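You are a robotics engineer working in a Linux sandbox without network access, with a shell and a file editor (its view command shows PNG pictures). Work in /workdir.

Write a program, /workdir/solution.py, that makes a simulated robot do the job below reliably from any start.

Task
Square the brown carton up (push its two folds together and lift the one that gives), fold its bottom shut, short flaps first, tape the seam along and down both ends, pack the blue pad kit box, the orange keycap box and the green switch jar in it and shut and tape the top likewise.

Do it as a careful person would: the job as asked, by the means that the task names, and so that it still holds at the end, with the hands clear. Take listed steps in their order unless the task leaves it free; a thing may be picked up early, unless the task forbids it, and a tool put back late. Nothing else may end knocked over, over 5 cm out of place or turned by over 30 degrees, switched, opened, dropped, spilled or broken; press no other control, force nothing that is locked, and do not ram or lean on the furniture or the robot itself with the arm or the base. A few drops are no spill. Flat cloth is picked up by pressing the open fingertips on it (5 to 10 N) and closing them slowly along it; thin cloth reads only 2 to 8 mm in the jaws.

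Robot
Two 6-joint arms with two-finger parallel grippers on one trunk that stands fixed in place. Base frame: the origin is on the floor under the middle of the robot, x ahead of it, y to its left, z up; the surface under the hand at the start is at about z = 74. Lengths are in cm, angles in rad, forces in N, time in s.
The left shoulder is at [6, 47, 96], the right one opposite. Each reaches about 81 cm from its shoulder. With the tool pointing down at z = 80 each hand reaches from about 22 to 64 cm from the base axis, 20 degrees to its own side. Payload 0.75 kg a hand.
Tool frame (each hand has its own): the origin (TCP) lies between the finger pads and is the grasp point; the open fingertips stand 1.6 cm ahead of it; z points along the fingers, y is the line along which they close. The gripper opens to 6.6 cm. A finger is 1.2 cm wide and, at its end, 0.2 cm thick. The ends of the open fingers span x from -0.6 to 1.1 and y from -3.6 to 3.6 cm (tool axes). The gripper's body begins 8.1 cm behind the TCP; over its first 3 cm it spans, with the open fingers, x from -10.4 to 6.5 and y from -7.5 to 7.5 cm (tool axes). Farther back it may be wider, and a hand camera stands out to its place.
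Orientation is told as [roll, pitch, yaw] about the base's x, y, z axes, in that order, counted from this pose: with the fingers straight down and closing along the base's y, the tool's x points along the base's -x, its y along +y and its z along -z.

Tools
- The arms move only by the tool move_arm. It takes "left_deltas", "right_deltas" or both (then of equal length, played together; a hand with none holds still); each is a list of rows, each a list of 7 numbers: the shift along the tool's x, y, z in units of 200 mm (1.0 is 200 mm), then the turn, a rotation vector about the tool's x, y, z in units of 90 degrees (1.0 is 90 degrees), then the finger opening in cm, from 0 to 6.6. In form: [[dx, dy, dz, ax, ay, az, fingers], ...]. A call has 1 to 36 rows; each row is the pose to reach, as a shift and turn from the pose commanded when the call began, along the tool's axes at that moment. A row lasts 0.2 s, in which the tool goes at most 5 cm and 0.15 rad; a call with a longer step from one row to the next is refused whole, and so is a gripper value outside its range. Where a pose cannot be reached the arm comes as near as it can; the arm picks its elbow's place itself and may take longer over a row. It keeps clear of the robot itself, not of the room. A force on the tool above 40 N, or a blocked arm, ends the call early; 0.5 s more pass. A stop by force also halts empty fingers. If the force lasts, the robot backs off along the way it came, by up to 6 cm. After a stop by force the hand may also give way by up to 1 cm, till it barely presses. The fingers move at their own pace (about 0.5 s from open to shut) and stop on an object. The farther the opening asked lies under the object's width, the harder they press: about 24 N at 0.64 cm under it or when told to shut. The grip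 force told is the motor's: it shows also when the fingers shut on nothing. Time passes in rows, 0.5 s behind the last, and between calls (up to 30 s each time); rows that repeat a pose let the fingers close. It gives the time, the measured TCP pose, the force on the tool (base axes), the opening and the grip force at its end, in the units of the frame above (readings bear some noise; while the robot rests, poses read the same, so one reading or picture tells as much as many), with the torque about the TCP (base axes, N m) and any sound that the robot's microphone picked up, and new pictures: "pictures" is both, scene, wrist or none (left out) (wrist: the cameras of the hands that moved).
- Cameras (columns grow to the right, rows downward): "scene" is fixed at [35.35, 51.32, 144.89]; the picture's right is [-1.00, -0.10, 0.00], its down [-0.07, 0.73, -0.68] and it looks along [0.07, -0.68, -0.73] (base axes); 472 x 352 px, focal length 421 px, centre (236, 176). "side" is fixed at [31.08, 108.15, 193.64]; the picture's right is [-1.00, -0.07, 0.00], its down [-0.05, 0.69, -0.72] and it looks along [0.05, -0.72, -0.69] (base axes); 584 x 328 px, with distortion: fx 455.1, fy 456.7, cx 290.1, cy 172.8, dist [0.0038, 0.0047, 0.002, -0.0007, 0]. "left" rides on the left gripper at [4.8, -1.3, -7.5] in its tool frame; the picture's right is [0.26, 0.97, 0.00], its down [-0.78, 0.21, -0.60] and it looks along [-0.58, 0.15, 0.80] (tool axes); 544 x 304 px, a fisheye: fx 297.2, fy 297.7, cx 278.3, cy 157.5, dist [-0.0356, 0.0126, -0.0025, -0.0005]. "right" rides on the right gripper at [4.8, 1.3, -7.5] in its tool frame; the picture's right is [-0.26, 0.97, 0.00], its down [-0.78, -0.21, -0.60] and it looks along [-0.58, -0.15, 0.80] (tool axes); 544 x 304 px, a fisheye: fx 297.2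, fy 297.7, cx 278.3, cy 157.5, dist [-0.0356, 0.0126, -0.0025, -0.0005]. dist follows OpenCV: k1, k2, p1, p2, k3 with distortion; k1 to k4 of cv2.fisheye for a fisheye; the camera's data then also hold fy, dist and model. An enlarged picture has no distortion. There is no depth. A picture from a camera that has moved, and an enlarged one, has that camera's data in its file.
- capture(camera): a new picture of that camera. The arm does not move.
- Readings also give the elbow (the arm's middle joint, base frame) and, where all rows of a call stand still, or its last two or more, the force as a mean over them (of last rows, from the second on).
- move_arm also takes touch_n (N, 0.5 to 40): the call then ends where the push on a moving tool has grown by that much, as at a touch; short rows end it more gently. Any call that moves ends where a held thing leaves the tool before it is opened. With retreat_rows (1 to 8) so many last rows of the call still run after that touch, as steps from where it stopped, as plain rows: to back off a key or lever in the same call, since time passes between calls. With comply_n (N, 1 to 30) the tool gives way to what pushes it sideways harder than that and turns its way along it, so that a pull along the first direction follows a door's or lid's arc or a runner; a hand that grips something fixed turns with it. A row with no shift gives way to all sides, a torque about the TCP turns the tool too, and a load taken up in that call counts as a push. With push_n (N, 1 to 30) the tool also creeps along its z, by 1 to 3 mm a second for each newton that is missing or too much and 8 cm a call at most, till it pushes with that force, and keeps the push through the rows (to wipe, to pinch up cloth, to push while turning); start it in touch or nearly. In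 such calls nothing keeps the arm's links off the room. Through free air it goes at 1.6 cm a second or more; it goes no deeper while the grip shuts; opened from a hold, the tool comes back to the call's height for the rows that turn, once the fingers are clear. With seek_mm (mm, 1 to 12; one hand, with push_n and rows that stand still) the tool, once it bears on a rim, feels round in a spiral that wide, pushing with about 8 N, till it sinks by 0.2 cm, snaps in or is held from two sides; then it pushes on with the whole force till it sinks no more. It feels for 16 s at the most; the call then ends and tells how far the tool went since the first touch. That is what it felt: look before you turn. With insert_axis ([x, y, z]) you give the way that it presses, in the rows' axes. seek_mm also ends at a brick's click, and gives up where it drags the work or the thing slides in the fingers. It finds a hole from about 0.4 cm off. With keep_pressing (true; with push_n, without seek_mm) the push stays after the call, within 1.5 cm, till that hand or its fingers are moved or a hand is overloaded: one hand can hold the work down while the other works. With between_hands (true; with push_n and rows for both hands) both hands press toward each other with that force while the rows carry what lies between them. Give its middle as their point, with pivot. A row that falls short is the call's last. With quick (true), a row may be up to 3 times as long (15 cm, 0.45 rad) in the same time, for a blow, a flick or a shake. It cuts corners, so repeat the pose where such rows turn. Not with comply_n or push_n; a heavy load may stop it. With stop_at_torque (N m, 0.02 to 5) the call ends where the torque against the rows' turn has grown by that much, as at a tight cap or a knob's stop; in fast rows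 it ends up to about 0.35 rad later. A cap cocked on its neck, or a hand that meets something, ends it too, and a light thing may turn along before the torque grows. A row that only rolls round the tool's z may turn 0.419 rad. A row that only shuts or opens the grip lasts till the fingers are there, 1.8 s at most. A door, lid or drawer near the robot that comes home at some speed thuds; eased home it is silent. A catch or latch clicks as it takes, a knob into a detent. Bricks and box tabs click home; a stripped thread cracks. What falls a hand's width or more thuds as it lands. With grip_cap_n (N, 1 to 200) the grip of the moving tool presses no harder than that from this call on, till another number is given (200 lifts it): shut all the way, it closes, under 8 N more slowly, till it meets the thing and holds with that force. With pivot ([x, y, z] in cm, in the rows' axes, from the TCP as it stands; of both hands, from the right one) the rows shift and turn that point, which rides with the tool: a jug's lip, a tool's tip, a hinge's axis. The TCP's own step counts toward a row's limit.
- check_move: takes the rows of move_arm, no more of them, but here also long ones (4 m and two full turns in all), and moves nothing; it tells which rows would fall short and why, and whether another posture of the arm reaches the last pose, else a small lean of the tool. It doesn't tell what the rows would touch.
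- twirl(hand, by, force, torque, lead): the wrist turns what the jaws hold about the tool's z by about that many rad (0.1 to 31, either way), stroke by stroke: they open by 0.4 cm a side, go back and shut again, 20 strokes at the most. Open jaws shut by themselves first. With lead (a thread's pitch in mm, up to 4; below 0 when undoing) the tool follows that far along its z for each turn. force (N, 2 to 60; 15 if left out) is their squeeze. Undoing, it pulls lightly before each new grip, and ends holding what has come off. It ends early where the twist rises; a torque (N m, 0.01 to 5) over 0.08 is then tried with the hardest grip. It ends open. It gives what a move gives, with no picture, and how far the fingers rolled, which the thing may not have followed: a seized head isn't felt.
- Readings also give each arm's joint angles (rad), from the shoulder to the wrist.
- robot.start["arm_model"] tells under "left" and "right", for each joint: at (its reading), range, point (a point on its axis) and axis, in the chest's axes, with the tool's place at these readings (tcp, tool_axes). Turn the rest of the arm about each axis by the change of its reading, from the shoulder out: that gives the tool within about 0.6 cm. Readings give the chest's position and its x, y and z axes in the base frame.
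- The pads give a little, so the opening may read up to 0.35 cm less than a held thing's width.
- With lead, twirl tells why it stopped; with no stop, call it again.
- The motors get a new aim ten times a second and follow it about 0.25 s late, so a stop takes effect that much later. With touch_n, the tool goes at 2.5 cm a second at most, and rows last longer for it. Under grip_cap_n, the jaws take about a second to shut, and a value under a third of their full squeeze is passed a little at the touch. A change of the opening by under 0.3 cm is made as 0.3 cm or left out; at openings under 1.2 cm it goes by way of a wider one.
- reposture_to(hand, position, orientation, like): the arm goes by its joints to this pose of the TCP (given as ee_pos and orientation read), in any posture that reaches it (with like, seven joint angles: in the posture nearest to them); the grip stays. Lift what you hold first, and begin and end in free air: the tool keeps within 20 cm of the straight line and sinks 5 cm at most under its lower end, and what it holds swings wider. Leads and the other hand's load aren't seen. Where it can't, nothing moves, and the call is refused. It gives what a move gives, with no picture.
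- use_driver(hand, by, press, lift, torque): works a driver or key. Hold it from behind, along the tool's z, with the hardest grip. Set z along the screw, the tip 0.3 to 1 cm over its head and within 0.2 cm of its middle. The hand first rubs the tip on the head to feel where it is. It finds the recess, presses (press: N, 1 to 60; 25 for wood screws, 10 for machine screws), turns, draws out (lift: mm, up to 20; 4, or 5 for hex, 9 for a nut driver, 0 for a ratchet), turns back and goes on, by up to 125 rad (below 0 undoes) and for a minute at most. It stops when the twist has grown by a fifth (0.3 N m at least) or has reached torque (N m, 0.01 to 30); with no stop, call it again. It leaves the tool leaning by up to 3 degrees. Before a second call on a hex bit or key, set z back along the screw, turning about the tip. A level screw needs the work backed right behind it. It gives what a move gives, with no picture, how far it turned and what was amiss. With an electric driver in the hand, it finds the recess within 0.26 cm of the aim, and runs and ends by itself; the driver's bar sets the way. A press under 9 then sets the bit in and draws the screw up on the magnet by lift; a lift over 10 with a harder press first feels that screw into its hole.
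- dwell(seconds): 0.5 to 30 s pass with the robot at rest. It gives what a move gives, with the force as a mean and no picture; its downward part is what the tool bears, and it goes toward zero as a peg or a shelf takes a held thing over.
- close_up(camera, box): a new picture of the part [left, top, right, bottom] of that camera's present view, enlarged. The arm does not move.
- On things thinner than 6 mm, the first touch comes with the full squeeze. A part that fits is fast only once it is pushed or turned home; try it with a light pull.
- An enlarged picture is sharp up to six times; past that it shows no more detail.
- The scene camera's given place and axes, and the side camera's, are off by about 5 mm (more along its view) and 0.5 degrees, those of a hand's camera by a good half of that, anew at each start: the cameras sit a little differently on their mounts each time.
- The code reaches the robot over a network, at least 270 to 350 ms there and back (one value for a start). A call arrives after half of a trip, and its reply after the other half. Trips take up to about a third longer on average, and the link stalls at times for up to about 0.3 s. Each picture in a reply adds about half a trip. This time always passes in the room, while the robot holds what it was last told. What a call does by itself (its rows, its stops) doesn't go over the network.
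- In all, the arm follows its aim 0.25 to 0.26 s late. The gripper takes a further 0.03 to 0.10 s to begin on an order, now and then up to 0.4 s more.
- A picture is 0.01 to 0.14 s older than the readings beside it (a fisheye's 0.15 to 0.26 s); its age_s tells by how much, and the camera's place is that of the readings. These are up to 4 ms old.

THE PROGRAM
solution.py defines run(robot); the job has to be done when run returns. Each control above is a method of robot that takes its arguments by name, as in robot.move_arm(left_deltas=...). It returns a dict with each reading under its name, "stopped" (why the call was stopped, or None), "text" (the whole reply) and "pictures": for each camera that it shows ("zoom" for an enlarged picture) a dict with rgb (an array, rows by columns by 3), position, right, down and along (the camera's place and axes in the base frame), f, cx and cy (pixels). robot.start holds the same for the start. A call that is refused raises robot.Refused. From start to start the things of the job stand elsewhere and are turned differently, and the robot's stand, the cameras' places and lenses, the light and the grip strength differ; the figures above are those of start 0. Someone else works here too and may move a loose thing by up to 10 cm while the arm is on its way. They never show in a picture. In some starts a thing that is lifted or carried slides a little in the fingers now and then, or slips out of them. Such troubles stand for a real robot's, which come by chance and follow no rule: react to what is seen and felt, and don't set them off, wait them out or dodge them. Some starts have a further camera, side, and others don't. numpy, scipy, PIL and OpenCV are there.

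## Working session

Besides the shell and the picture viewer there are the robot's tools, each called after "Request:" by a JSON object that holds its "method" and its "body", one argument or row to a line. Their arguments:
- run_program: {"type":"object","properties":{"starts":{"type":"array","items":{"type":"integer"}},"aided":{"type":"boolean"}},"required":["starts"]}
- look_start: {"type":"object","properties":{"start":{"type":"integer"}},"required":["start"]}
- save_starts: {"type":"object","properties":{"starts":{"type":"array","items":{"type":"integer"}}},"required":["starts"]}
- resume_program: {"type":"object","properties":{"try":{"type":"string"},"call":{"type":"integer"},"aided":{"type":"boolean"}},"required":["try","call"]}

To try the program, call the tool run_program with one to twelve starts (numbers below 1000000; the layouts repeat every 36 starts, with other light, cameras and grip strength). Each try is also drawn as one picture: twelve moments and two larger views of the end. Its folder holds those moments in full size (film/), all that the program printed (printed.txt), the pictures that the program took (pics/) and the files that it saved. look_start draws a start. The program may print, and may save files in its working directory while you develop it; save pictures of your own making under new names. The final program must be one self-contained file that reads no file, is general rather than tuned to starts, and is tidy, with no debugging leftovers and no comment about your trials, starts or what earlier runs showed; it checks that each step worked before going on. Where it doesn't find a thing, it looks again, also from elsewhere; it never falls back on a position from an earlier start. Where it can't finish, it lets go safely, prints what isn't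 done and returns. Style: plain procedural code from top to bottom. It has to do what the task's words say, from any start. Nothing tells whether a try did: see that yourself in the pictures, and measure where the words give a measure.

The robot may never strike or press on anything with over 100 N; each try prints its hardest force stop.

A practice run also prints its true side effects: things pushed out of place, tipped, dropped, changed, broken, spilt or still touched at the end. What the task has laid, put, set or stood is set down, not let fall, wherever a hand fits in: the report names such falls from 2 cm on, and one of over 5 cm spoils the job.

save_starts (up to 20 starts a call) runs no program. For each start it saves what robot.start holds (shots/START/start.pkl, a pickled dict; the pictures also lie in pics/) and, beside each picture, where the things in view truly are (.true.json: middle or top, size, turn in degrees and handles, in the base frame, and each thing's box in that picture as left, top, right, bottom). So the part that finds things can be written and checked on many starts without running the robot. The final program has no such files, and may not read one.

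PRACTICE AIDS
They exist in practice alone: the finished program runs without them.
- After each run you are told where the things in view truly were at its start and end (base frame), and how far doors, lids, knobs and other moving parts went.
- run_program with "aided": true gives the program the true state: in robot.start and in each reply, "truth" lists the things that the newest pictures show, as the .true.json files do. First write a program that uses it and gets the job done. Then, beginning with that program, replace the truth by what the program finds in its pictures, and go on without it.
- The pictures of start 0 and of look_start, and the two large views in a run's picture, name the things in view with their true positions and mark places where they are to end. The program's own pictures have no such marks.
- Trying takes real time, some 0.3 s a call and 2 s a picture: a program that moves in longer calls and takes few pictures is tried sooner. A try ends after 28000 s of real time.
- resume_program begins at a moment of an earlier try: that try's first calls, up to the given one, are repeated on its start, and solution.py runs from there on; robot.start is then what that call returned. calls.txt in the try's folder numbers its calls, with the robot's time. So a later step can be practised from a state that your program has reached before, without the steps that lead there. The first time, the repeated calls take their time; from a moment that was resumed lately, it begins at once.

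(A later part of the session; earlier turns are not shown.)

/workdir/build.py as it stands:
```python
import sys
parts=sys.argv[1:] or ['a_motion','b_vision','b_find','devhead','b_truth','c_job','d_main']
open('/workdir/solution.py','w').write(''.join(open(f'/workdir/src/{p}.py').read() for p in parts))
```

View /tmp/sheet.png

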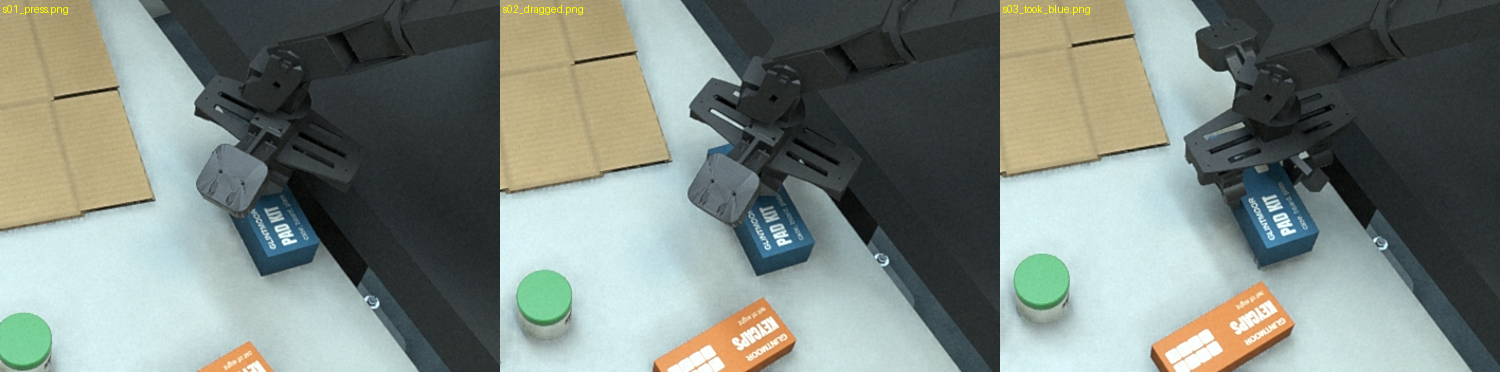

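```bash
cd /workdir; export OMP_NUM_THREADS=1 OPENBLAS_NUM_THREADS=1; python3 build.py; cat alld.sh; timeout 560 ./alld.sh 2>&1 | cut -c1-170 | tail -45
```

```text
#!/bin/bash
seq 0 35 | xargs -P2 -I{} sh -c "python3 dry.py {} > /tmp/dry_{}.txt 2>&1"
for i in $(seq 0 35); do echo -n "$i[$(grep -o 'aside' /tmp/dry_$i.txt | wc -l)] "; grep -oE 'LIMIT.*|aside.*None|END \[.+\]|Error.*' /tmp/dry_$i.txt | cut -c1-90 | head -3; done
LIMIT 260 right [5] [ 37.2 -52.3  98.8] [-0.12, -0.11, 1.93, -0.07, 1.32, -3.0] 39.1
END ["'seen', and the steps after that are not done"]
17[2] Error: 'seen'
END ["'seen', and the steps after that are not done"]
18[3] LIMIT 236 right [5] [ 46.9 -53.9  90.9] [-0.12, 0.29, 1.7, -0.11, 1.16, -3.0] 44.1
Error: 'seen'
END ["'seen', and the steps after that are not done"]
19[3] Error: 'seen'
END ["'seen', and the steps after that are not done"]
20[3] Error: 'seen'
END ["'seen', and the steps after that are not done"]
21[4] Error: 'gun'
END ["'gun', and the steps after that are not done"]
22[3] Error: 'seen'
END ["'seen', and the steps after that are not done"]
23[3] Error: 'seen'
LIMIT 260 right [5] [ 34.3 -50.   96.2] [-0.08, -0.18, 2.11, -0.04, 1.22, -3.0] 35.0
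END ["'seen', and the steps after that are not done"]
24[3] Error: 'seen'
END ["'seen', and the steps after that are not done"]
25[3] Error: 'seen'
END ["'seen', and the steps after that are not done"]
26[3] Error: 'gun'
END ["'gun', and the steps after that are not done"]
27[3] Error: 'seen'
END ["'seen', and the steps after that are not done"]
28[1] Error: 'seen'
END ["'seen', and the steps after that are not done"]
29[3] Error: 'seen'
END ["'seen', and the steps after that are not done"]
30[3] Error: 'seen'
LIMIT 259 right [5] [ 42.6 -51.6  96.2] [-0.07, 0.09, 1.8, -0.11, 1.27, -3.0] 42.2
END ["'seen', and the steps after that are not done"]
31[3] LIMIT 0 left ['far'] [ 28.8   2.  107.3] [1.1, 0.62, 0.6, 0.0, 1.92, 1.1] 59.4
Error: 'seen'
END ["'seen', and the steps after that are not done"]
32[2] Error: 'seen'
END ["'seen', and the steps after that are not done"]
33[3] Error: 'gun'
END ["'gun', and the steps after that are not done"]
34[3] Error: 'seen'
END ["'seen', and the steps after that are not done"]
35[3] Error: 'seen'
LIMIT 262 right [5] [ 40.4 -54.2  93.7] [-0.25, 0.06, 1.92, 0.08, 1.17, 3.01] 39.4
END ["'seen', and the steps after that are not done"]
```

```bash
cd /workdir; cat dry.py | head -70; grep -n "def hand_error" -A14 src/b_find.py
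```

```text
import sys,os,json,glob; sys.path.insert(0,'/workdir'); n=int(sys.argv[1]) if len(sys.argv)>1 else 6
os.makedirs(f'/tmp/dry_start{n}',exist_ok=True); os.chdir(f'/tmp/dry_start{n}')
import solution as M
from solution import *
DEV['log']=sys.stdout
T={t['name']:t for f in glob.glob(f'/workdir/shots/{n}/pics/*.true.json') for t in json.load(open(f))['things']}
class Fake:
    class Refused(Exception): pass
    start=pickle.load(open(f'/workdir/shots/{n}/start.pkl','rb'))
    def __getattr__(s,name):
        def f(**k):
            r=dict(S['reply']); r['stopped']=None; r['text']=''; r['truth']=[]
            for h in S['aim']:
                p,R=S['aim'][h]; r[h+'_ee_pos']=list(p); r[h+'_orientation']=list(Rot.from_matrix(R@DOWN_AXES.T).as_euler('xyz')); r[h+"_grasp_force"]=20; r[h+'_opening']=max(S['grip'][h],2.2 if h=='right' and sys._getframe(3).f_code.co_name!='flap_push' else 0)
            return r
        return f
for k in ('st','zoom','shot','bear_down'): setattr(M,k,lambda *a,**k:True)
for k in 'note flap_note told_tube told_standing told_item told_gun told_packed told_held gun_note learn'.split(): setattr(M,k,lambda *a:None)
ST={}
l0=M.lead
def lead(h,p,r):
    ST.setdefault(h,[]).append(np.r_[joints(h,p,r),stretch(h,p,r)]); return l0(h,p,r)
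M.lead=lead
def mark(n):
    if len(sys.argv)>2: print('--',n,*[f"| {h[0]} d{a[:,6].max():.1f} q3 {abs(a[:,3]).max():.2f} q4 {a[:,4].min():.2f}..{a[:,4].max():.2f} q5 {abs(a[:,5]).max():.2f}" for h,a in ((h,np.array(v)) for h,v in sorted(ST.items()))])
    else: print(n,end=' ')
    ST.clear()
M.mark=mark
ra=M.roller_at
M.holding=lambda n:True
M.look=lambda *c:[{} for _ in c]
M.corrected=lambda v,e:v
M.agreement=lambda *a:0
M.onto_seam=lambda *a:{}
t=T.get('brown carton') or dict(centre=[48.6,-23.3,74],yaw=-118); flat=[at(t['centre'],74),t['yaw']]
d0=M.drag_flat
def drag(c,u,g,a): r=d0(c,u,g,a); flat[:]=r[0],heading(r[1]); return r
M.drag_flat=drag
TH=[2,2,2,2,2,38,90,90,90]
M.see_tube=lambda *a:(np.r_[flat[0][:2],flat[1],TH.pop(0)],.9,[0]*3)
OFF=[0,vec(2,2,0)]*4
M.see_standing=lambda v,c,f,fl,b,s:(np.r_[(c+(OFF.pop() if OFF else 0))[:2],heading(f),90,fl,b],.9,[0]*3)
M.spot_item=lambda v,k:S['items'].get(k) or (at(T[k]['centre'],74),way(T[k]['yaw']),ITEMS[k])
M.see_item=lambda v,k,*a:S['items'][k]
g=T.get('red tape gun') or dict(centre=[t['centre'][0]+2,t['centre'][1]-37,0],yaw=-10)
M.spot_gun=lambda *a:(at(g['centre'],74),way(g['yaw']),0); M.see_gun=lambda *a:(200,at(g['centre'],74),way(g['yaw']),0)
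B=np.zeros((200,300),np.uint8); B[2*EDGES[n]+2:150,:2*(75+33)]=1
M.bare_table=lambda v:B
IN=set(); p0=M.put_in
M.put_in=lambda k,*a:(IN.add(k),p0(k,*a))
M.shows_inside=lambda v,c,f,k:k in IN
M.see_from_side=lambda v,ro,r,f:((ro,r),.9)
M.onto_side=lambda v,c:(v,.9); M.onto_carton=lambda v,c:v
M.best_fit=lambda v,m,c,fits:fits[0]
M.roller_at=lambda *a:(lambda x:(x[0],max(x[1],1.1)))(ra(*a))
M.see_from_front=lambda v,ro,r,f,s:(ro,r)
M.fit=lambda v,m,co,x,*a:(x,.9,[0,0])
CNT=[0]
def tm(*a):
    if sys._getframe(1).f_code.co_name=="turn_over": return [np.zeros(2)]*3
    CNT[0]+=1; return [np.ones(2),np.ones(2),np.ones(2)*(CNT[0]%4 in (3,0))]
M.tape_marks=tm
if __name__=='__main__': M.run(Fake())
251:def hand_error(view, carton, l):
252-    """How the hand is truly turned and shifted, by its close view along the carton's half open flaps; not at all where the view does not tell."""
253-    view, edges = view | dict(doubt=vec(4, 4, 4, 1.2, 1.2, 0.8), clear=view['seen']), ['any'] * 12
254-    starts = [np.r_[view['error'][:3] + vec(x, y, 0), shift * l] for x in (-4, 0, 4) for y in (-5, 0, 5) for shift in (-1.5, 0, 1.5)]
255-    fits = [fit([view], lambda x: carton, edges, np.zeros(1), np.zeros(1), 0, start, 1.6) for start in starts]
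256-    _, share, errors = max(fits, key=lambda found: (1 + found[1]) * edginess(corrected(view, found[2][0]), carton, edges))
257-    log('     hand share', round(share, 2))  #dev
258-    return errors[0] * (share > 0.5)
259-
260-
261-def onto_seam(view, c, f, top):
262-    """The view from just above the shut carton, corrected by the carton's edges and by its seam, bare or taped."""
263-    l, middle = np.cross(UP, f), at(c, top)
264-    box = [block(middle - LENGTH / 2 * f - 7.85 * l, LENGTH * f, 15.7 * l, -WALL * UP)]
265-    view = corrected(view, fit([view | dict(doubt=vec(2.5, 2.5, 2.5, 0.3, 0.3, 0.2))], lambda x: box, BROWN, np.zeros(1), np.zeros(1))[2][0])
```

```bash
cd /workdir; export OMP_NUM_THREADS=1 OPENBLAS_NUM_THREADS=1; sed -i 's/^M.onto_seam=.*/M.onto_seam=lambda *a:{}; M.hand_error=lambda *a:np.zeros(6)/' dry.py; timeout 570 ./alld.sh > /tmp/alld.txt 2>&1; grep -v LIMIT /tmp/alld.txt | cut -c1-100 | tr '\n' ' '; grep -l "pull free" /tmp/dry_*.txt
```

```text
19[3] 20[3] 21[4] Error: 'gun' END ["'gun', and the steps after that are not done"] 24[3] 25[3] 26[3] Error: 'gun' END ["'gun', and the steps after that are not done"] 32[2] 33[3] Error: 'gun' END ["'gun', and the steps after that are not done"] 
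```

```bash
cd /workdir; python3 build.py; cp solution.py /tmp/dev_099.py; cat dg.sh
```

```text
#!/bin/bash
# digest: marks and placings
cd /workdir; for d in runs/$1*; do echo "## ${d: -3}"; grep -E "marks|^== (flipped|longs|standing|packed|cleared)|gun off|STOPPED|thud|END|CRASH" $d/log.txt | sed -E 's/ +/ /g; s/\[ /[/g' | awk '/marks/{split($0,a,"|"); n=split(a[2],b," "); m=999; for(i=1;i<=n;i++) if(b[i]<m){m=b[i];k=i}; printf "M%s| %d@%d |%s\n",a[1],m,k,a[3]; next} /STOPPED/{printf "STOP%s(%s) ", $2, substr($0,length($0)-75,0) ($0~/left the tool/?"left":$0~/force/?"force":"?"); next} /thud/{printf "THUD%s ",$2; next} {printf "%s; ", $0}' | sed -E 's/ marks//; s/call [0-9]+ //g; s/== //g; s/ gun off home /g/; s/\.([] ])/\1/g'; echo; done
```

Request:
{"method": "run_program", "body": {
  "starts": [208,209,210,211,212,213,214,215,216,217,218,219]
}}

```text
start 208: the program ran to its end; ended at 2158 s after 1194 calls; force stops 0; side effects: none; picture: runs/099_start208/film.png
truly, at the start (base frame, cm): brown carton middle [46.4, -6.2, 74.2], turned -106.0 degrees; blue pad kit box middle [32.9, 18.1, 75.9], turned 38.0 degrees; brown carton inside top [42.1, -5.0, 81.8], turned -106.0 degrees; orange keycap box middle [46.4, 24.4, 75.3], turned -93.0 degrees; green switch jar middle [55.3, 18.2, 76.2], turned -100.0 degrees; brown carton back bottom flap middle [33.8, -18.2, 75.1], turned to 0.0 degrees (shut 90.0, open 0.0); brown carton front bottom flap middle [37.8, -3.8, 74.2], turned to 0.0 degrees (shut 90.0, open 0.0); brown carton left bottom flap middle [39.2, -0.5, 74.8], turned to 0.0 degrees (shut 90.0, open 0.0); brown carton right bottom flap middle [33.2, -21.7, 74.4], turned to -0.0 degrees (shut 90.0, open 0.0);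 brown carton back wall middle [42.3, -20.7, 75.1], turned to 178.0 degrees (shut 90.0, open 0.0); brown carton left wall middle [47.3, -2.8, 74.8], turned to 2.0 degrees (shut 90.0, open 0.0); brown carton right wall middle [41.4, -24.1, 74.4], turned to 2.0 degrees (shut 90.0, open 0.0); brown carton back top flap middle [50.9, -23.1, 75.1], turned to 0.0 degrees (shut 90.0, open 0.0); brown carton front top flap middle [54.9, -8.6, 74.2], turned to 0.0 degrees (shut 90.0, open 0.0); brown carton left top flap middle [55.5, -5.2, 74.8], turned to 0.0 degrees (shut 90.0, open 0.0)
truly, at the end (base frame, cm): brown carton middle [39.2, 6.2, 79.2], turned -17.0 degrees; blue pad kit box middle [43.4, -2.2, 76.6], turned 74.0 degrees; orange keycap box middle [31.1, 0.6, 76.0], turned 75.0 degrees; green switch jar middle [37.3, 0.8, 76.6], turned 3.0 degrees; brown carton left top flap middle [29.9, 1.0, 83.9], turned to 90.0 degrees (shut 90.0, open 0.0); brown carton front top flap middle [38.0, 2.5, 84.3], turned to 90.3 degrees (shut 90.0, open 0.0); red tape gun middle [42.5, -44.4, 76.9], turned 18.0 degrees; brown carton back top flap middle [35.8, -4.9, 84.3], turned to 90.3 degrees (shut 90.0, open 0.0); brown carton left wall middle [26.2, 2.1, 79.2], turned to 90.0 degrees (shut 90.0, open 0.0); brown carton back wall middle [34.7, -8.5, 79.2], turned to 90.0 degrees (shut 90.0, open 0.0); brown carton right top flap middle [44.0, -3.3, 83.9], turned to 90.0 degrees (shut 90.0, open 0.0); brown carton left bottom flap middle [29.9, 1.0, 74.5], turned to 89.7 degrees (shut 90.0, open 0.0); green plug middle [43.4, 48.5, 74.5], turned -90.0 degrees; green cable middle [33.8, 53.5, 74.3]; brown carton front bottom flap middle [38.0, 2.5, 74.2], turned to 90.0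 degrees (shut 90.0, open 0.0)
truly, parts that move: brown carton back bottom flap turns from 90 (shut) to 0 (open) degrees: 0 at the start, -6.6 to 90.4 on the way, 90 at the end; brown carton front bottom flap turns from 90 (shut) to 0 (open) degrees: 0 at the start, -7.1 to 90.4 on the way, 90 at the end; brown carton left bottom flap turns from 90 (shut) to 0 (open) degrees: 0 at the start, 0 to 150.2 on the way, 89.7 at the end; brown carton right bottom flap turns from 90 (shut) to 0 (open) degrees: -0 at the start, -0 to 152.5 on the way, 89.7 at the end; brown carton back wall turns from 90 (shut) to 0 (open) degrees: 178 at the start, 45 to 178 on the way, 90 at the end; brown carton left wall turns from 90 (shut) to 0 (open) degrees: 2 at the start, 2 to 135 on the way, 90 at the end; brown carton right wall turns from 90 (shut) to 0 (open) degrees: 2 at the start, 2 to 135 on the way, 90 at the end; brown carton back top flap turns from 90 (shut) to 0 (open) degrees: 0 at the start, -68.6 to 90.3 on the way, 90.3 at the end
solution.py:49: RuntimeWarning: invalid value encountered in divide
  return v / np.linalg.norm(v)
The carton is packed, shut and taped.

start 209: the program ran to its end; ended at 2034 s after 1162 calls; force stops 0; side effects: none; picture: runs/099_start209/film.png
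truly, at the start (base frame, cm): brown carton middle [43.1, 2.8, 74.2], turned -86.0 degrees; blue pad kit box middle [25.8, 18.1, 75.9], turned -99.0 degrees; brown carton inside top [38.6, 2.4, 81.8], turned -86.0 degrees; orange keycap box middle [39.2, 25.6, 75.3], turned -46.0 degrees; green switch jar middle [51.8, 18.8, 76.2], turned -100.0 degrees; brown carton back bottom flap middle [35.3, -12.8, 75.1], turned to 0.0 degrees (shut 90.0, open 0.0); brown carton right bottom flap middle [36.0, -16.3, 74.4], turned to -0.0 degrees (shut 90.0, open 0.0); brown carton back wall middle [44.2, -12.2, 75.1], turned to 178.0 degrees (shut 90.0, open 0.0); brown carton front bottom flap middle [34.2, 2.1, 74.2], turned to 0.0 degrees (shut 90.0, open 0.0); brown carton right wall middle [44.5, -15.7, 74.4], turned to 2.0 degrees (shut 90.0, open 0.0); brown carton left bottom flap middle [34.4, 5.7, 74.8], turned to 0.0 degrees (shut 90.0, open 0.0); brown carton left wall middle [42.8, 6.3, 74.8], turned to 2.0 degrees (shut 90.0, open 0.0); brown carton back top flap middle [53.1, -11.5, 75.1], turned to 0.0 degrees (shut 90.0, open 0.0); brown carton right top flap middle [52.9, -15.1, 74.4], turned to -0.0 degrees (shut 90.0, open 0.0); brown carton front top flap middle [52.0, 3.4, 74.2], turned to 0.0 degrees (shut 90.0, open 0.0); brown carton left top flap middle [51.3, 6.9, 74.8], turned to 0.0 degrees (shut 90.0, open 0.0)
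truly, at the end (base frame, cm): brown carton middle [38.0, 5.3, 79.2], turned -17.0 degrees; blue pad kit box middle [42.3, -3.3, 76.6], turned 77.0 degrees; orange keycap box middle [29.7, -0.5, 76.0], turned 73.0 degrees; green switch jar middle [36.2, 0.0, 76.6], turned 3.0 degrees; brown carton front top flap middle [36.9, 1.6, 84.3], turned to 90.3 degrees (shut 90.0, open 0.0); brown carton left top flap middle [28.7, 0.0, 83.9], turned to 90.0 degrees (shut 90.0, open 0.0); brown carton back top flap middle [34.6, -5.8, 84.3], turned to 90.3 degrees (shut 90.0, open 0.0); brown carton back wall middle [33.5, -9.5, 79.2], turned to 90.2 degrees (shut 90.0, open 0.0); brown carton left wall middle [25.0, 1.1, 79.2], turned to 89.8 degrees (shut 90.0, open 0.0); brown carton right top flap middle [42.8, -4.3, 83.9], turned to 90.0 degrees (shut 90.0, open 0.0); green plug middle [38.4, 48.5, 74.5], turned -90.0 degrees; green cable middle [28.8, 53.5, 74.3]; red tape gun middle [49.8, -46.5, 76.9], turned -14.0 degrees; brown carton left bottom flap middle [28.7, 0.0, 74.5], turned to 89.7 degrees (shut 90.0, open 0.0); brown carton front bottom flap middle [36.9, 1.6, 74.2], turned to 90.0 degrees (shut 90.0, open 0.0); brown carton back bottom flap middle [34.6, -5.8, 74.2], turned to 90.0 degrees (shut 90.0, open 0.0)
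truly, parts that move: brown carton back bottom flap turns from 90 (shut) to 0 (open) degrees: 0 at the start, -7.2 to 90.4 on the way, 90 at the end; brown carton right bottom flap turns from 90 (shut) to 0 (open) degrees: -0 at the start, -0 to 153.6 on the way, 89.7 at the end; brown carton back wall turns from 90 (shut) to 0 (open) degrees: 178 at the start, 45 to 178 on the way, 90.2 at the end; brown carton front bottom flap turns from 90 (shut) to 0 (open) degrees: 0 at the start, -7.2 to 90.3 on the way, 90 at the end; brown carton right wall turns from 90 (shut) to 0 (open) degrees: 2 at the start, 2 to 135 on the way, 89.8 at the end; brown carton left bottom flap turns from 90 (shut) to 0 (open) degrees: 0 at the start, 0 to 147.2 on the way, 89.7 at the end; brown carton left wall turns from 90 (shut) to 0 (open) degrees: 2 at the start, 2 to 135 on the way, 89.8 at the end; brown carton back top flap turns from 90 (shut) to 0 (open) degrees: 0 at the start, -72.5 to 90.3 on the way, 90.3 at the end
solution.py:49: RuntimeWarning: invalid value encountered in divide
  return v / np.linalg.norm(v)
The carton is packed, shut and taped.

start 210: the program ran to its end; ended at 1971 s after 1098 calls; force stops 0; side effects: none; picture: runs/099_start210/film.png
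truly, at the start (base frame, cm): brown carton middle [47.3, -14.0, 74.2], turned -90.0 degrees; blue pad kit box middle [35.4, 10.1, 75.9], turned 87.0 degrees; brown carton inside top [42.8, -14.0, 81.8], turned -90.0 degrees; orange keycap box middle [49.8, 11.0, 75.3], turned -90.0 degrees; green switch jar middle [60.3, 9.0, 76.2], turned -90.0 degrees; brown carton left bottom flap middle [38.8, -10.5, 74.8], turned to 0.0 degrees (shut 90.0, open 0.0); brown carton front bottom flap middle [38.4, -14.0, 74.2], turned to 0.0 degrees (shut 90.0, open 0.0); brown carton back bottom flap middle [38.4, -29.0, 75.1], turned to 0.0 degrees (shut 90.0, open 0.0); brown carton left wall middle [47.3, -10.5, 74.8], turned to 2.0 degrees (shut 90.0, open 0.0); brown carton right bottom flap middle [38.8, -32.5, 74.4], turned to -0.0 degrees (shut 90.0, open 0.0); brown carton back wall middle [47.3, -29.0, 75.1], turned to 178.0 degrees (shut 90.0, open 0.0); brown carton right wall middle [47.3, -32.5, 74.4], turned to 2.0 degrees (shut 90.0, open 0.0); brown carton left top flap middle [55.8, -10.5, 74.8], turned to 0.0 degrees (shut 90.0, open 0.0); green plug middle [48.4, 38.5, 74.5], turned -90.0 degrees; brown carton front top flap middle [56.2, -14.0, 74.2], turned to 0.0 degrees (shut 90.0, open 0.0); green cable middle [38.8, 43.5, 74.3]
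truly, at the end (base frame, cm): brown carton middle [38.1, 4.4, 79.2], turned -10.0 degrees; blue pad kit box middle [43.2, -3.9, 76.6], turned -101.0 degrees; green switch jar middle [37.0, -0.4, 76.6], turned 22.0 degrees; brown carton front top flap middle [37.4, 0.7, 84.3], turned to 90.3 degrees (shut 90.0, open 0.0); brown carton back top flap middle [36.3, -7.0, 84.3], turned to 90.3 degrees (shut 90.0, open 0.0); brown carton left top flap middle [29.6, -1.8, 83.9], turned to 90.0 degrees (shut 90.0, open 0.0); brown carton back wall middle [35.6, -10.7, 79.2], turned to 91.3 degrees (shut 90.0, open 0.0); brown carton left wall middle [25.8, -1.2, 79.2], turned to 88.7 degrees (shut 90.0, open 0.0); green cable middle [38.8, 43.5, 74.3]; brown carton right top flap middle [44.1, -4.5, 83.9], turned to 90.0 degrees (shut 90.0, open 0.0); green plug middle [48.4, 38.5, 74.5], turned -90.0 degrees; brown carton left bottom flap middle [29.6, -1.8, 74.5], turned to 89.7 degrees (shut 90.0, open 0.0); brown carton front bottom flap middle [37.4, 0.7, 74.2], turned to 90.0 degrees (shut 90.0, open 0.0); brown carton back bottom flap middle [36.3, -7.0, 74.2], turned to 90.0 degrees (shut 90.0, open 0.0); red tape gun middle [48.7, -52.2, 76.9], turned -12.0 degrees
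truly, parts that move: brown carton left bottom flap turns from 90 (shut) to 0 (open) degrees: 0 at the start, 0 to 152.4 on the way, 89.7 at the end; brown carton front bottom flap turns from 90 (shut) to 0 (open) degrees: 0 at the start, -7.5 to 90.3 on the way, 90 at the end; brown carton back bottom flap turns from 90 (shut) to 0 (open) degrees: 0 at the start, -6 to 90.3 on the way, 90 at the end; brown carton left wall turns from 90 (shut) to 0 (open) degrees: 2 at the start, 2 to 135 on the way, 88.7 at the end; brown carton right bottom flap turns from 90 (shut) to 0 (open) degrees: -0 at the start, -0 to 149.5 on the way, 89.7 at the end; brown carton back wall turns from 90 (shut) to 0 (open) degrees: 178 at the start, 45 to 178 on the way, 91.3 at the end; brown carton right wall turns from 90 (shut) to 0 (open) degrees: 2 at the start, 2 to 135 on the way, 88.7 at the end; brown carton left top flap turns from 90 (shut) to 0 (open) degrees: 0 at the start, -1.4 to 146.8 on the way, 90 at the end
solution.py:49: RuntimeWarning: invalid value encountered in divide
  return v / np.linalg.norm(v)
The carton is packed, shut and taped.

start 211: the program ran to its end; ended at 1975 s after 1077 calls; force stops 0; side effects: none; picture: runs/099_start211/film.png
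truly, at the start (base frame, cm): brown carton middle [39.8, -22.1, 74.2], turned -86.0 degrees; blue pad kit box middle [25.6, 5.6, 75.9], turned 62.0 degrees; brown carton inside top [35.3, -22.5, 81.8], turned -86.0 degrees; orange keycap box middle [39.8, 4.9, 75.3], turned 64.0 degrees; green switch jar middle [50.4, 1.7, 76.2], turned -97.0 degrees; brown carton back bottom flap middle [32.0, -37.7, 75.1], turned to 0.0 degrees (shut 90.0, open 0.0); brown carton front bottom flap middle [30.9, -22.8, 74.2], turned to 0.0 degrees (shut 90.0, open 0.0); brown carton back wall middle [40.9, -37.1, 75.1], turned to 178.0 degrees (shut 90.0, open 0.0); brown carton left bottom flap middle [31.1, -19.3, 74.8], turned to 0.0 degrees (shut 90.0, open 0.0); brown carton left wall middle [39.5, -18.6, 74.8], turned to 2.0 degrees (shut 90.0, open 0.0); brown carton back top flap middle [49.7, -36.5, 75.1], turned to 0.0 degrees (shut 90.0, open 0.0); brown carton front top flap middle [48.7, -21.5, 74.2], turned to 0.0 degrees (shut 90.0, open 0.0); brown carton left top flap middle [48.0, -18.0, 74.8], turned to 0.0 degrees (shut 90.0, open 0.0); red tape gun middle [40.6, -58.6, 76.9], turned -21.0 degrees; green plug middle [38.4, 33.5, 74.5], turned -90.0 degrees; leaflet middle [68.5, -16.8, 87.3], turned -101.0 degrees
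truly, at the end (base frame, cm): brown carton middle [38.0, 4.6, 79.2], turned -14.0 degrees; blue pad kit box middle [42.6, -4.0, 76.6], turned -105.0 degrees; orange keycap box middle [30.3, -1.7, 76.0], turned -105.0 degrees; green switch jar middle [37.0, -0.8, 76.6], turned 32.0 degrees; green cable middle [28.8, 38.5, 74.3]; green plug middle [38.4, 33.5, 74.5], turned -90.0 degrees; brown carton back top flap middle [35.2, -6.6, 84.3], turned to 90.3 degrees (shut 90.0, open 0.0); brown carton front top flap middle [37.1, 0.9, 84.3], turned to 90.3 degrees (shut 90.0, open 0.0); brown carton left top flap middle [29.0, -1.1, 83.9], turned to 90.0 degrees (shut 90.0, open 0.0); brown carton back wall middle [34.3, -10.3, 79.2], turned to 90.1 degrees (shut 90.0, open 0.0); green plug middle [38.4, 43.5, 74.5], turned -90.0 degrees; brown carton left wall middle [25.3, -0.2, 79.2], turned to 89.9 degrees (shut 90.0, open 0.0); brown carton right top flap middle [43.3, -4.6, 83.9], turned to 90.0 degrees (shut 90.0, open 0.0); second keyboard half middle [49.8, 38.7, 76.1], turned -90.0 degrees; blue plug middle [38.1, 48.2, 74.4], turned -90.0 degrees; red tape gun middle [39.8, -58.2, 76.9], turned -25.0 degrees
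truly, parts that move: brown carton back bottom flap turns from 90 (shut) to 0 (open) degrees: 0 at the start, -6.8 to 90.3 on the way, 90 at the end; brown carton front bottom flap turns from 90 (shut) to 0 (open) degrees: 0 at the start, -7.7 to 90.3 on the way, 90 at the end; brown carton back wall turns from 90 (shut) to 0 (open) degrees: 178 at the start, 45 to 178 on the way, 90.1 at the end; brown carton left bottom flap turns from 90 (shut) to 0 (open) degrees: 0 at the start, 0 to 151 on the way, 89.7 at the end; brown carton left wall turns from 90 (shut) to 0 (open) degrees: 2 at the start, 2 to 135 on the way, 89.9 at the end; brown carton back top flap turns from 90 (shut) to 0 (open) degrees: 0 at the start, -67.7 to 90.3 on the way, 90.3 at the end; brown carton front top flap turns from 90 (shut) to 0 (open) degrees: 0 at the start, -66 to 90.3 on the way, 90.3 at the end; brown carton left top flap turns from 90 (shut) to 0 (open) degrees: 0 at the start, 0 to 143.2 on the way, 90 at the end
solution.py:49: RuntimeWarning: invalid value encountered in divide
  return v / np.linalg.norm(v)
The carton is packed, shut and taped.

start 212: the program ran to its end; ended at 2245 s after 1257 calls; force stops 0; side effects: none; picture: runs/099_start212/film.png
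truly, at the start (base frame, cm): brown carton middle [37.3, -4.0, 74.2], turned -90.0 degrees; blue pad kit box middle [28.5, 14.5, 75.9], turned 125.0 degrees; brown carton inside top [32.8, -4.0, 81.8], turned -90.0 degrees; orange keycap box middle [40.9, 19.8, 75.3], turned 77.0 degrees; green switch jar middle [50.3, 19.0, 76.2], turned -90.0 degrees; brown carton back bottom flap middle [28.4, -19.0, 75.1], turned to 0.0 degrees (shut 90.0, open 0.0); brown carton back wall middle [37.3, -19.0, 75.1], turned to 178.0 degrees (shut 90.0, open 0.0); brown carton front bottom flap middle [28.4, -4.0, 74.2], turned to 0.0 degrees (shut 90.0, open 0.0); brown carton left bottom flap middle [28.8, -0.5, 74.8], turned to 0.0 degrees (shut 90.0, open 0.0); brown carton left wall middle [37.3, -0.5, 74.8], turned to 2.0 degrees (shut 90.0, open 0.0); brown carton back top flap middle [46.2, -19.0, 75.1], turned to 0.0 degrees (shut 90.0, open 0.0); brown carton front top flap middle [46.2, -4.0, 74.2], turned to 0.0 degrees (shut 90.0, open 0.0); brown carton left top flap middle [45.8, -0.5, 74.8], turned to 0.0 degrees (shut 90.0, open 0.0); green plug middle [38.4, 48.5, 74.5], turned -90.0 degrees; red tape gun middle [39.3, -42.0, 76.9], turned -10.0 degrees; leaflet middle [68.3, -10.0, 87.3], turned -90.0 degrees
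truly, at the end (base frame, cm): brown carton middle [38.0, 4.5, 79.2], turned -17.0 degrees; blue pad kit box middle [41.7, -5.1, 76.6], turned -107.0 degrees; orange keycap box middle [29.1, -1.7, 76.0], turned -109.0 degrees; green switch jar middle [35.6, -1.5, 76.6], turned 12.0 degrees; brown carton back top flap middle [34.5, -6.5, 84.3], turned to 90.3 degrees (shut 90.0, open 0.0); brown carton front top flap middle [36.9, 0.8, 84.3], turned to 90.3 degrees (shut 90.0, open 0.0); brown carton left top flap middle [28.7, -0.8, 83.9], turned to 90.0 degrees (shut 90.0, open 0.0); red tape gun middle [40.1, -43.8, 76.9], turned -13.0 degrees; brown carton back wall middle [33.5, -10.2, 79.2], turned to 89.5 degrees (shut 90.0, open 0.0); brown carton left wall middle [25.0, 0.4, 79.2], turned to 90.5 degrees (shut 90.0, open 0.0); brown carton right top flap middle [42.8, -4.9, 83.9], turned to 90.0 degrees (shut 90.0, open 0.0); green plug middle [38.4, 48.5, 74.5], turned -90.0 degrees; green cable middle [28.8, 53.5, 74.3]; brown carton left bottom flap middle [28.7, -0.8, 74.5], turned to 89.7 degrees (shut 90.0, open 0.0); brown carton back bottom flap middle [34.5, -6.5, 74.2], turned to 90.0 degrees (shut 90.0, open 0.0); brown carton front bottom flap middle [36.9, 0.8, 74.2], turned to 90.0 degrees (shut 90.0, open 0.0)
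truly, parts that move: brown carton back bottom flap turns from 90 (shut) to 0 (open) degrees: 0 at the start, -4.9 to 90.4 on the way, 90 at the end; brown carton back wall turns from 90 (shut) to 0 (open) degrees: 178 at the start, 45 to 178 on the way, 89.5 at the end; brown carton front bottom flap turns from 90 (shut) to 0 (open) degrees: 0 at the start, -6 to 90.4 on the way, 90 at the end; brown carton left bottom flap turns from 90 (shut) to 0 (open) degrees: 0 at the start, 0 to 147.9 on the way, 89.7 at the end; brown carton left wall turns from 90 (shut) to 0 (open) degrees: 2 at the start, 2 to 135 on the way, 90.5 at the end; brown carton back top flap turns from 90 (shut) to 0 (open) degrees: 0 at the start, -57.3 to 90.3 on the way, 90.3 at the end; brown carton front top flap turns from 90 (shut) to 0 (open) degrees: 0 at the start, -66.6 to 90.3 on the way, 90.3 at the end; brown carton left top flap turns from 90 (shut) to 0 (open) degrees: 0 at the start, -3.4 to 142.1 on the way, 90 at the end
solution.py:49: RuntimeWarning: invalid value encountered in divide
  return v / np.linalg.norm(v)
The carton is packed, shut and taped.

start 213: the program ran to its end; ended at 2102 s after 1166 calls; force stops 0; side effects: none; picture: runs/099_start213/film.png
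truly, at the start (base frame, cm): brown carton middle [33.3, -21.9, 74.2], turned -76.0 degrees; blue pad kit box middle [29.8, 1.4, 75.9], turned -56.0 degrees; brown carton inside top [29.0, -23.0, 81.8], turned -76.0 degrees; orange keycap box middle [41.6, 10.8, 75.3], turned -94.0 degrees; green switch jar middle [50.8, 4.1, 76.2], turned -76.0 degrees; brown carton back wall middle [37.0, -36.4, 75.1], turned to 178.0 degrees (shut 90.0, open 0.0); brown carton back bottom flap middle [28.3, -38.6, 75.1], turned to 0.0 degrees (shut 90.0, open 0.0); brown carton back top flap middle [45.6, -34.2, 75.1], turned to 0.0 degrees (shut 90.0, open 0.0); brown carton front bottom flap middle [24.7, -24.0, 74.2], turned to 0.0 degrees (shut 90.0, open 0.0); brown carton left wall middle [32.4, -18.5, 74.8], turned to 2.0 degrees (shut 90.0, open 0.0); brown carton left top flap middle [40.7, -16.4, 74.8], turned to 0.0 degrees (shut 90.0, open 0.0); brown carton left bottom flap middle [24.2, -20.5, 74.8], turned to 0.0 degrees (shut 90.0, open 0.0); brown carton front top flap middle [41.9, -19.7, 74.2], turned to 0.0 degrees (shut 90.0, open 0.0); red tape gun middle [43.3, -58.6, 76.9], turned -9.0 degrees; green plug middle [38.4, 33.5, 74.5], turned -90.0 degrees; leaflet middle [68.4, -23.3, 87.3], turned -75.0 degrees
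truly, at the end (base frame, cm): brown carton middle [39.2, 6.4, 79.2], turned -18.0 degrees; blue pad kit box middle [42.8, -2.7, 76.6], turned 71.0 degrees; brown carton inside top [36.9, -0.9, 74.8], turned -18.0 degrees; orange keycap box middle [30.7, 0.4, 76.0], turned 67.0 degrees; green switch jar middle [36.8, 1.0, 76.6], turned 51.0 degrees; brown carton left top flap middle [29.7, 1.3, 83.9], turned to 90.0 degrees (shut 90.0, open 0.0); brown carton front top flap middle [38.0, 2.8, 84.3], turned to 90.2 degrees (shut 90.0, open 0.0); brown carton left wall middle [26.1, 2.5, 79.2], turned to 91.1 degrees (shut 90.0, open 0.0); brown carton back top flap middle [35.4, -4.5, 84.3], turned to 90.3 degrees (shut 90.0, open 0.0); brown carton back wall middle [34.2, -8.2, 79.2], turned to 88.9 degrees (shut 90.0, open 0.0); second keyboard half middle [49.8, 38.7, 76.1], turned -90.0 degrees; brown carton right top flap middle [43.8, -3.0, 83.9], turned to 90.0 degrees (shut 90.0, open 0.0); brown carton left bottom flap middle [29.7, 1.3, 74.5], turned to 89.7 degrees (shut 90.0, open 0.0); brown carton front bottom flap middle [38.0, 2.8, 74.2], turned to 90.0 degrees (shut 90.0, open 0.0)
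truly, parts that move: brown carton back wall turns from 90 (shut) to 0 (open) degrees: 178 at the start, 45 to 178 on the way, 88.9 at the end; brown carton back bottom flap turns from 90 (shut) to 0 (open) degrees: 0 at the start, -0.2 to 90.3 on the way, 90 at the end; brown carton back top flap turns from 90 (shut) to 0 (open) degrees: 0 at the start, -68.9 to 90.3 on the way, 90.3 at the end; brown carton front bottom flap turns from 90 (shut) to 0 (open) degrees: 0 at the start, -0.1 to 90.3 on the way, 90 at the end; brown carton left wall turns from 90 (shut) to 0 (open) degrees: 2 at the start, 2 to 135 on the way, 91.1 at the end; brown carton left top flap turns from 90 (shut) to 0 (open) degrees: 0 at the start, -0.7 to 138.6 on the way, 90 at the end; brown carton left bottom flap turns from 90 (shut) to 0 (open) degrees: 0 at the start, 0 to 144.9 on the way, 89.7 at the end; brown carton front top flap turns from 90 (shut) to 0 (open) degrees: 0 at the start, -61 to 90.3 on the way, 90.2 at the end
solution.py:49: RuntimeWarning: invalid value encountered in divide
  return v / np.linalg.norm(v)
The carton is packed, shut and taped.

start 214: the program ran to its end; ended at 2052 s after 1143 calls; force stops 0; side effects: none; picture: runs/099_start214/film.png
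truly, at the start (base frame, cm): brown carton middle [40.7, -17.5, 74.2], turned -64.0 degrees; blue pad kit box middle [35.0, 14.7, 75.9], turned 9.0 degrees; brown carton inside top [36.7, -19.4, 81.8], turned -64.0 degrees; orange keycap box middle [47.6, 8.6, 75.3], turned 83.0 degrees; green switch jar middle [57.0, 9.4, 76.2], turned -94.0 degrees; brown carton back wall middle [47.2, -31.0, 75.1], turned to 178.0 degrees (shut 90.0, open 0.0); brown carton back bottom flap middle [39.2, -34.8, 75.1], turned to 0.0 degrees (shut 90.0, open 0.0); brown carton right wall middle [48.7, -34.1, 74.4], turned to 2.0 degrees (shut 90.0, open 0.0); brown carton back top flap middle [55.2, -27.1, 75.1], turned to 0.0 degrees (shut 90.0, open 0.0); brown carton left wall middle [39.2, -14.3, 74.8], turned to 2.0 degrees (shut 90.0, open 0.0); brown carton front bottom flap middle [32.7, -21.3, 74.2], turned to 0.0 degrees (shut 90.0, open 0.0); brown carton right bottom flap middle [41.1, -37.8, 74.4], turned to -0.0 degrees (shut 90.0, open 0.0); brown carton left bottom flap middle [31.5, -18.0, 74.8], turned to 0.0 degrees (shut 90.0, open 0.0); brown carton front top flap middle [48.7, -13.6, 74.2], turned to 0.0 degrees (shut 90.0, open 0.0); brown carton right top flap middle [56.4, -30.4, 74.4], turned to -0.0 degrees (shut 90.0, open 0.0); brown carton left top flap middle [46.9, -10.6, 74.8], turned to 0.0 degrees (shut 90.0, open 0.0)
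truly, at the end (base frame, cm): brown carton middle [36.8, 5.2, 79.2], turned -10.0 degrees; blue pad kit box middle [41.5, -3.5, 76.6], turned 76.0 degrees; orange keycap box middle [28.6, -1.3, 76.0], turned -95.0 degrees; green switch jar middle [35.0, -0.4, 76.6], turned 33.0 degrees; brown carton front top flap middle [36.1, 1.5, 84.3], turned to 90.3 degrees (shut 90.0, open 0.0); brown carton back top flap middle [34.7, -6.1, 84.3], turned to 90.3 degrees (shut 90.0, open 0.0); brown carton left top flap middle [28.2, -1.0, 83.9], turned to 90.0 degrees (shut 90.0, open 0.0); brown carton back wall middle [34.0, -9.9, 79.2], turned to 89.8 degrees (shut 90.0, open 0.0); green cable middle [33.8, 43.5, 74.3]; green plug middle [43.4, 38.5, 74.5], turned -90.0 degrees; brown carton left wall middle [24.4, -0.3, 79.2], turned to 90.2 degrees (shut 90.0, open 0.0); brown carton right top flap middle [42.7, -3.6, 83.9], turned to 90.0 degrees (shut 90.0, open 0.0); red tape gun middle [44.7, -52.5, 76.9], turned -29.0 degrees; green plug middle [43.4, 48.5, 74.5], turned -90.0 degrees; brown carton front bottom flap middle [36.1, 1.5, 74.2], turned to 90.0 degrees (shut 90.0, open 0.0); brown carton left bottom flap middle [28.2, -1.0, 74.5], turned to 89.7 degrees (shut 90.0, open 0.0)
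truly, parts that move: brown carton back wall turns from 90 (shut) to 0 (open) degrees: 178 at the start, 45 to 178 on the way, 89.8 at the end; brown carton back bottom flap turns from 90 (shut) to 0 (open) degrees: 0 at the start, -4.1 to 90.3 on the way, 90 at the end; brown carton right wall turns from 90 (shut) to 0 (open) degrees: 2 at the start, 2 to 135 on the way, 90.2 at the end; brown carton back top flap turns from 90 (shut) to 0 (open) degrees: 0 at the start, -67.4 to 90.3 on the way, 90.3 at the end; brown carton left wall turns from 90 (shut) to 0 (open) degrees: 2 at the start, 2 to 135 on the way, 90.2 at the end; brown carton front bottom flap turns from 90 (shut) to 0 (open) degrees: 0 at the start, -4.8 to 90.3 on the way, 90 at the end; brown carton right bottom flap turns from 90 (shut) to 0 (open) degrees: -0 at the start, -0 to 151.9 on the way, 89.7 at the end; brown carton left bottom flap turns from 90 (shut) to 0 (open) degrees: 0 at the start, 0 to 148.7 on the way, 89.7 at the end
solution.py:49: RuntimeWarning: invalid value encountered in divide
  return v / np.linalg.norm(v)
The carton is packed, shut and taped.

start 215: the program ran to its end; ended at 2426 s after 1359 calls; force stops 0; side effects: none; picture: runs/099_start215/film.png
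truly, at the start (base frame, cm): brown carton middle [45.1, -16.6, 74.2], turned -119.0 degrees; blue pad kit box middle [33.1, 13.4, 75.9], turned 6.0 degrees; brown carton inside top [41.2, -14.4, 81.8], turned -119.0 degrees; orange keycap box middle [45.0, 3.6, 75.3], turned -90.0 degrees; green switch jar middle [55.7, 4.2, 76.2], turned -84.0 degrees; brown carton left bottom flap middle [39.4, -9.4, 74.8], turned to 0.0 degrees (shut 90.0, open 0.0); brown carton back bottom flap middle [30.0, -25.3, 75.1], turned to 0.0 degrees (shut 90.0, open 0.0); brown carton back wall middle [37.8, -29.7, 75.1], turned to 178.0 degrees (shut 90.0, open 0.0); brown carton right bottom flap middle [28.6, -28.6, 74.4], turned to -0.0 degrees (shut 90.0, open 0.0); brown carton front bottom flap middle [37.3, -12.3, 74.2], turned to 0.0 degrees (shut 90.0, open 0.0); brown carton right wall middle [36.0, -32.8, 74.4], turned to 2.0 degrees (shut 90.0, open 0.0); brown carton left wall middle [46.8, -13.5, 74.8], turned to 2.0 degrees (shut 90.0, open 0.0); brown carton back top flap middle [45.5, -34.0, 75.1], turned to 0.0 degrees (shut 90.0, open 0.0); brown carton right top flap middle [43.5, -36.9, 74.4], turned to -0.0 degrees (shut 90.0, open 0.0); brown carton front top flap middle [52.8, -20.9, 74.2], turned to 0.0 degrees (shut 90.0, open 0.0); brown carton left top flap middle [54.2, -17.7, 74.8], turned to 0.0 degrees (shut 90.0, open 0.0)
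truly, at the end (base frame, cm): brown carton middle [38.1, 5.0, 79.2], turned -18.0 degrees; blue pad kit box middle [41.7, -4.2, 76.6], turned 75.0 degrees; orange keycap box middle [29.5, -1.3, 76.0], turned 73.0 degrees; brown carton left top flap middle [28.8, -0.1, 83.9], turned to 90.0 degrees (shut 90.0, open 0.0); brown carton front top flap middle [36.9, 1.4, 84.3], turned to 90.3 degrees (shut 90.0, open 0.0); brown carton back top flap middle [34.7, -6.0, 84.3], turned to 90.3 degrees (shut 90.0, open 0.0); brown carton back wall middle [33.6, -9.7, 79.2], turned to 90.5 degrees (shut 90.0, open 0.0); brown carton left wall middle [25.2, 1.1, 79.2], turned to 89.5 degrees (shut 90.0, open 0.0); brown carton right top flap middle [42.8, -4.5, 83.9], turned to 90.0 degrees (shut 90.0, open 0.0); brown carton left bottom flap middle [28.8, -0.1, 74.5], turned to 89.7 degrees (shut 90.0, open 0.0); brown carton front bottom flap middle [36.9, 1.4, 74.2], turned to 90.0 degrees (shut 90.0, open 0.0); second keyboard half middle [54.8, 38.7, 76.1], turned -90.0 degrees; brown carton back bottom flap middle [34.7, -6.0, 74.2], turned to 90.0 degrees (shut 90.0, open 0.0); brown carton right wall middle [46.5, -5.7, 79.2], turned to 89.5 degrees (shut 90.0, open 0.0)
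truly, parts that move: brown carton left bottom flap turns from 90 (shut) to 0 (open) degrees: 0 at the start, 0 to 144.1 on the way, 89.7 at the end; brown carton back bottom flap turns from 90 (shut) to 0 (open) degrees: 0 at the start, -3.4 to 90.3 on the way, 90 at the end; brown carton back wall turns from 90 (shut) to 0 (open) degrees: 178 at the start, 49.1 to 178 on the way, 90.5 at the end; brown carton right bottom flap turns from 90 (shut) to 0 (open) degrees: -0 at the start, -0.1 to 149.7 on the way, 89.7 at the end; brown carton front bottom flap turns from 90 (shut) to 0 (open) degrees: 0 at the start, -2.9 to 90.3 on the way, 90 at the end; brown carton right wall turns from 90 (shut) to 0 (open) degrees: 2 at the start, 2 to 130.9 on the way, 89.5 at the end; brown carton left wall turns from 90 (shut) to 0 (open) degrees: 2 at the start, 2 to 130.9 on the way, 89.5 at the end; brown carton back top flap turns from 90 (shut) to 0 (open) degrees: 0 at the start, -68.3 to 90.3 on the way, 90.3 at the end
solution.py:49: RuntimeWarning: invalid value encountered in divide
  return v / np.linalg.norm(v)
The carton is packed, shut and taped.

start 216: the program ran to its end; ended at 567 s after 342 calls; force stops 0; side effects: none; picture: runs/099_start216/film.png
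truly, at the start (base frame, cm): brown carton middle [39.6, -15.0, 74.2], turned -97.0 degrees; blue pad kit box middle [33.4, 8.4, 75.9], turned 163.0 degrees; brown carton inside top [35.2, -14.4, 81.8], turned -97.0 degrees; orange keycap box middle [45.7, 14.4, 75.3], turned -87.0 degrees; green switch jar middle [53.6, 9.1, 76.2], turned -69.0 degrees; brown carton back wall middle [37.7, -29.8, 75.1], turned to 178.0 degrees (shut 90.0, open 0.0); brown carton back bottom flap middle [28.9, -28.7, 75.1], turned to 0.0 degrees (shut 90.0, open 0.0); brown carton front bottom flap middle [30.8, -13.9, 74.2], turned to 0.0 degrees (shut 90.0, open 0.0); brown carton left wall middle [40.0, -11.5, 74.8], turned to 2.0 degrees (shut 90.0, open 0.0); brown carton left bottom flap middle [31.6, -10.4, 74.8], turned to 0.0 degrees (shut 90.0, open 0.0); brown carton right bottom flap middle [28.9, -32.3, 74.4], turned to -0.0 degrees (shut 90.0, open 0.0); brown carton back top flap middle [46.5, -31.0, 75.1], turned to 0.0 degrees (shut 90.0, open 0.0); brown carton front top flap middle [48.4, -16.1, 74.2], turned to 0.0 degrees (shut 90.0, open 0.0); brown carton left top flap middle [48.5, -12.5, 74.8], turned to 0.0 degrees (shut 90.0, open 0.0); green plug middle [43.4, 38.5, 74.5], turned -90.0 degrees; green cable middle [33.8, 43.5, 74.3]
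truly, at the end (base frame, cm): brown carton middle [34.3, -2.6, 86.6], turned 176.0 degrees; blue pad kit box middle [33.5, 26.4, 75.9], turned 180.0 degrees; brown carton inside top [33.8, -10.2, 91.1], turned 176.0 degrees; orange keycap box middle [49.3, 20.8, 75.3], turned -90.0 degrees; green switch jar middle [56.1, 29.2, 76.3], turned -39.0 degrees; brown carton back bottom flap middle [32.8, -15.0, 94.2], turned to 48.9 degrees (shut 90.0, open 0.0); brown carton back wall middle [32.7, -17.8, 86.6], turned to 92.6 degrees (shut 90.0, open 0.0); brown carton right bottom flap middle [26.1, -9.9, 91.3], turned to 90.4 degrees (shut 90.0, open 0.0); brown carton left bottom flap middle [40.9, -10.5, 91.7], turned to 84.7 degrees (shut 90.0, open 0.0); brown carton right wall middle [22.3, -9.5, 86.6], turned to 87.4 degrees (shut 90.0, open 0.0); brown carton front bottom flap middle [34.3, -2.5, 95.5], turned to -1.4 degrees (shut 90.0, open 0.0); brown carton back top flap middle [32.7, -17.8, 77.8], turned to 1.3 degrees (shut 90.0, open 0.0); brown carton left wall middle [44.6, -10.9, 86.6], turned to 87.4 degrees (shut 90.0, open 0.0); brown carton right top flap middle [22.3, -9.5, 78.2], turned to -0.0 degrees (shut 90.0, open 0.0); green cable middle [33.8, 43.5, 74.3]; green plug middle [43.4, 38.5, 74.5], turned -90.0 degrees
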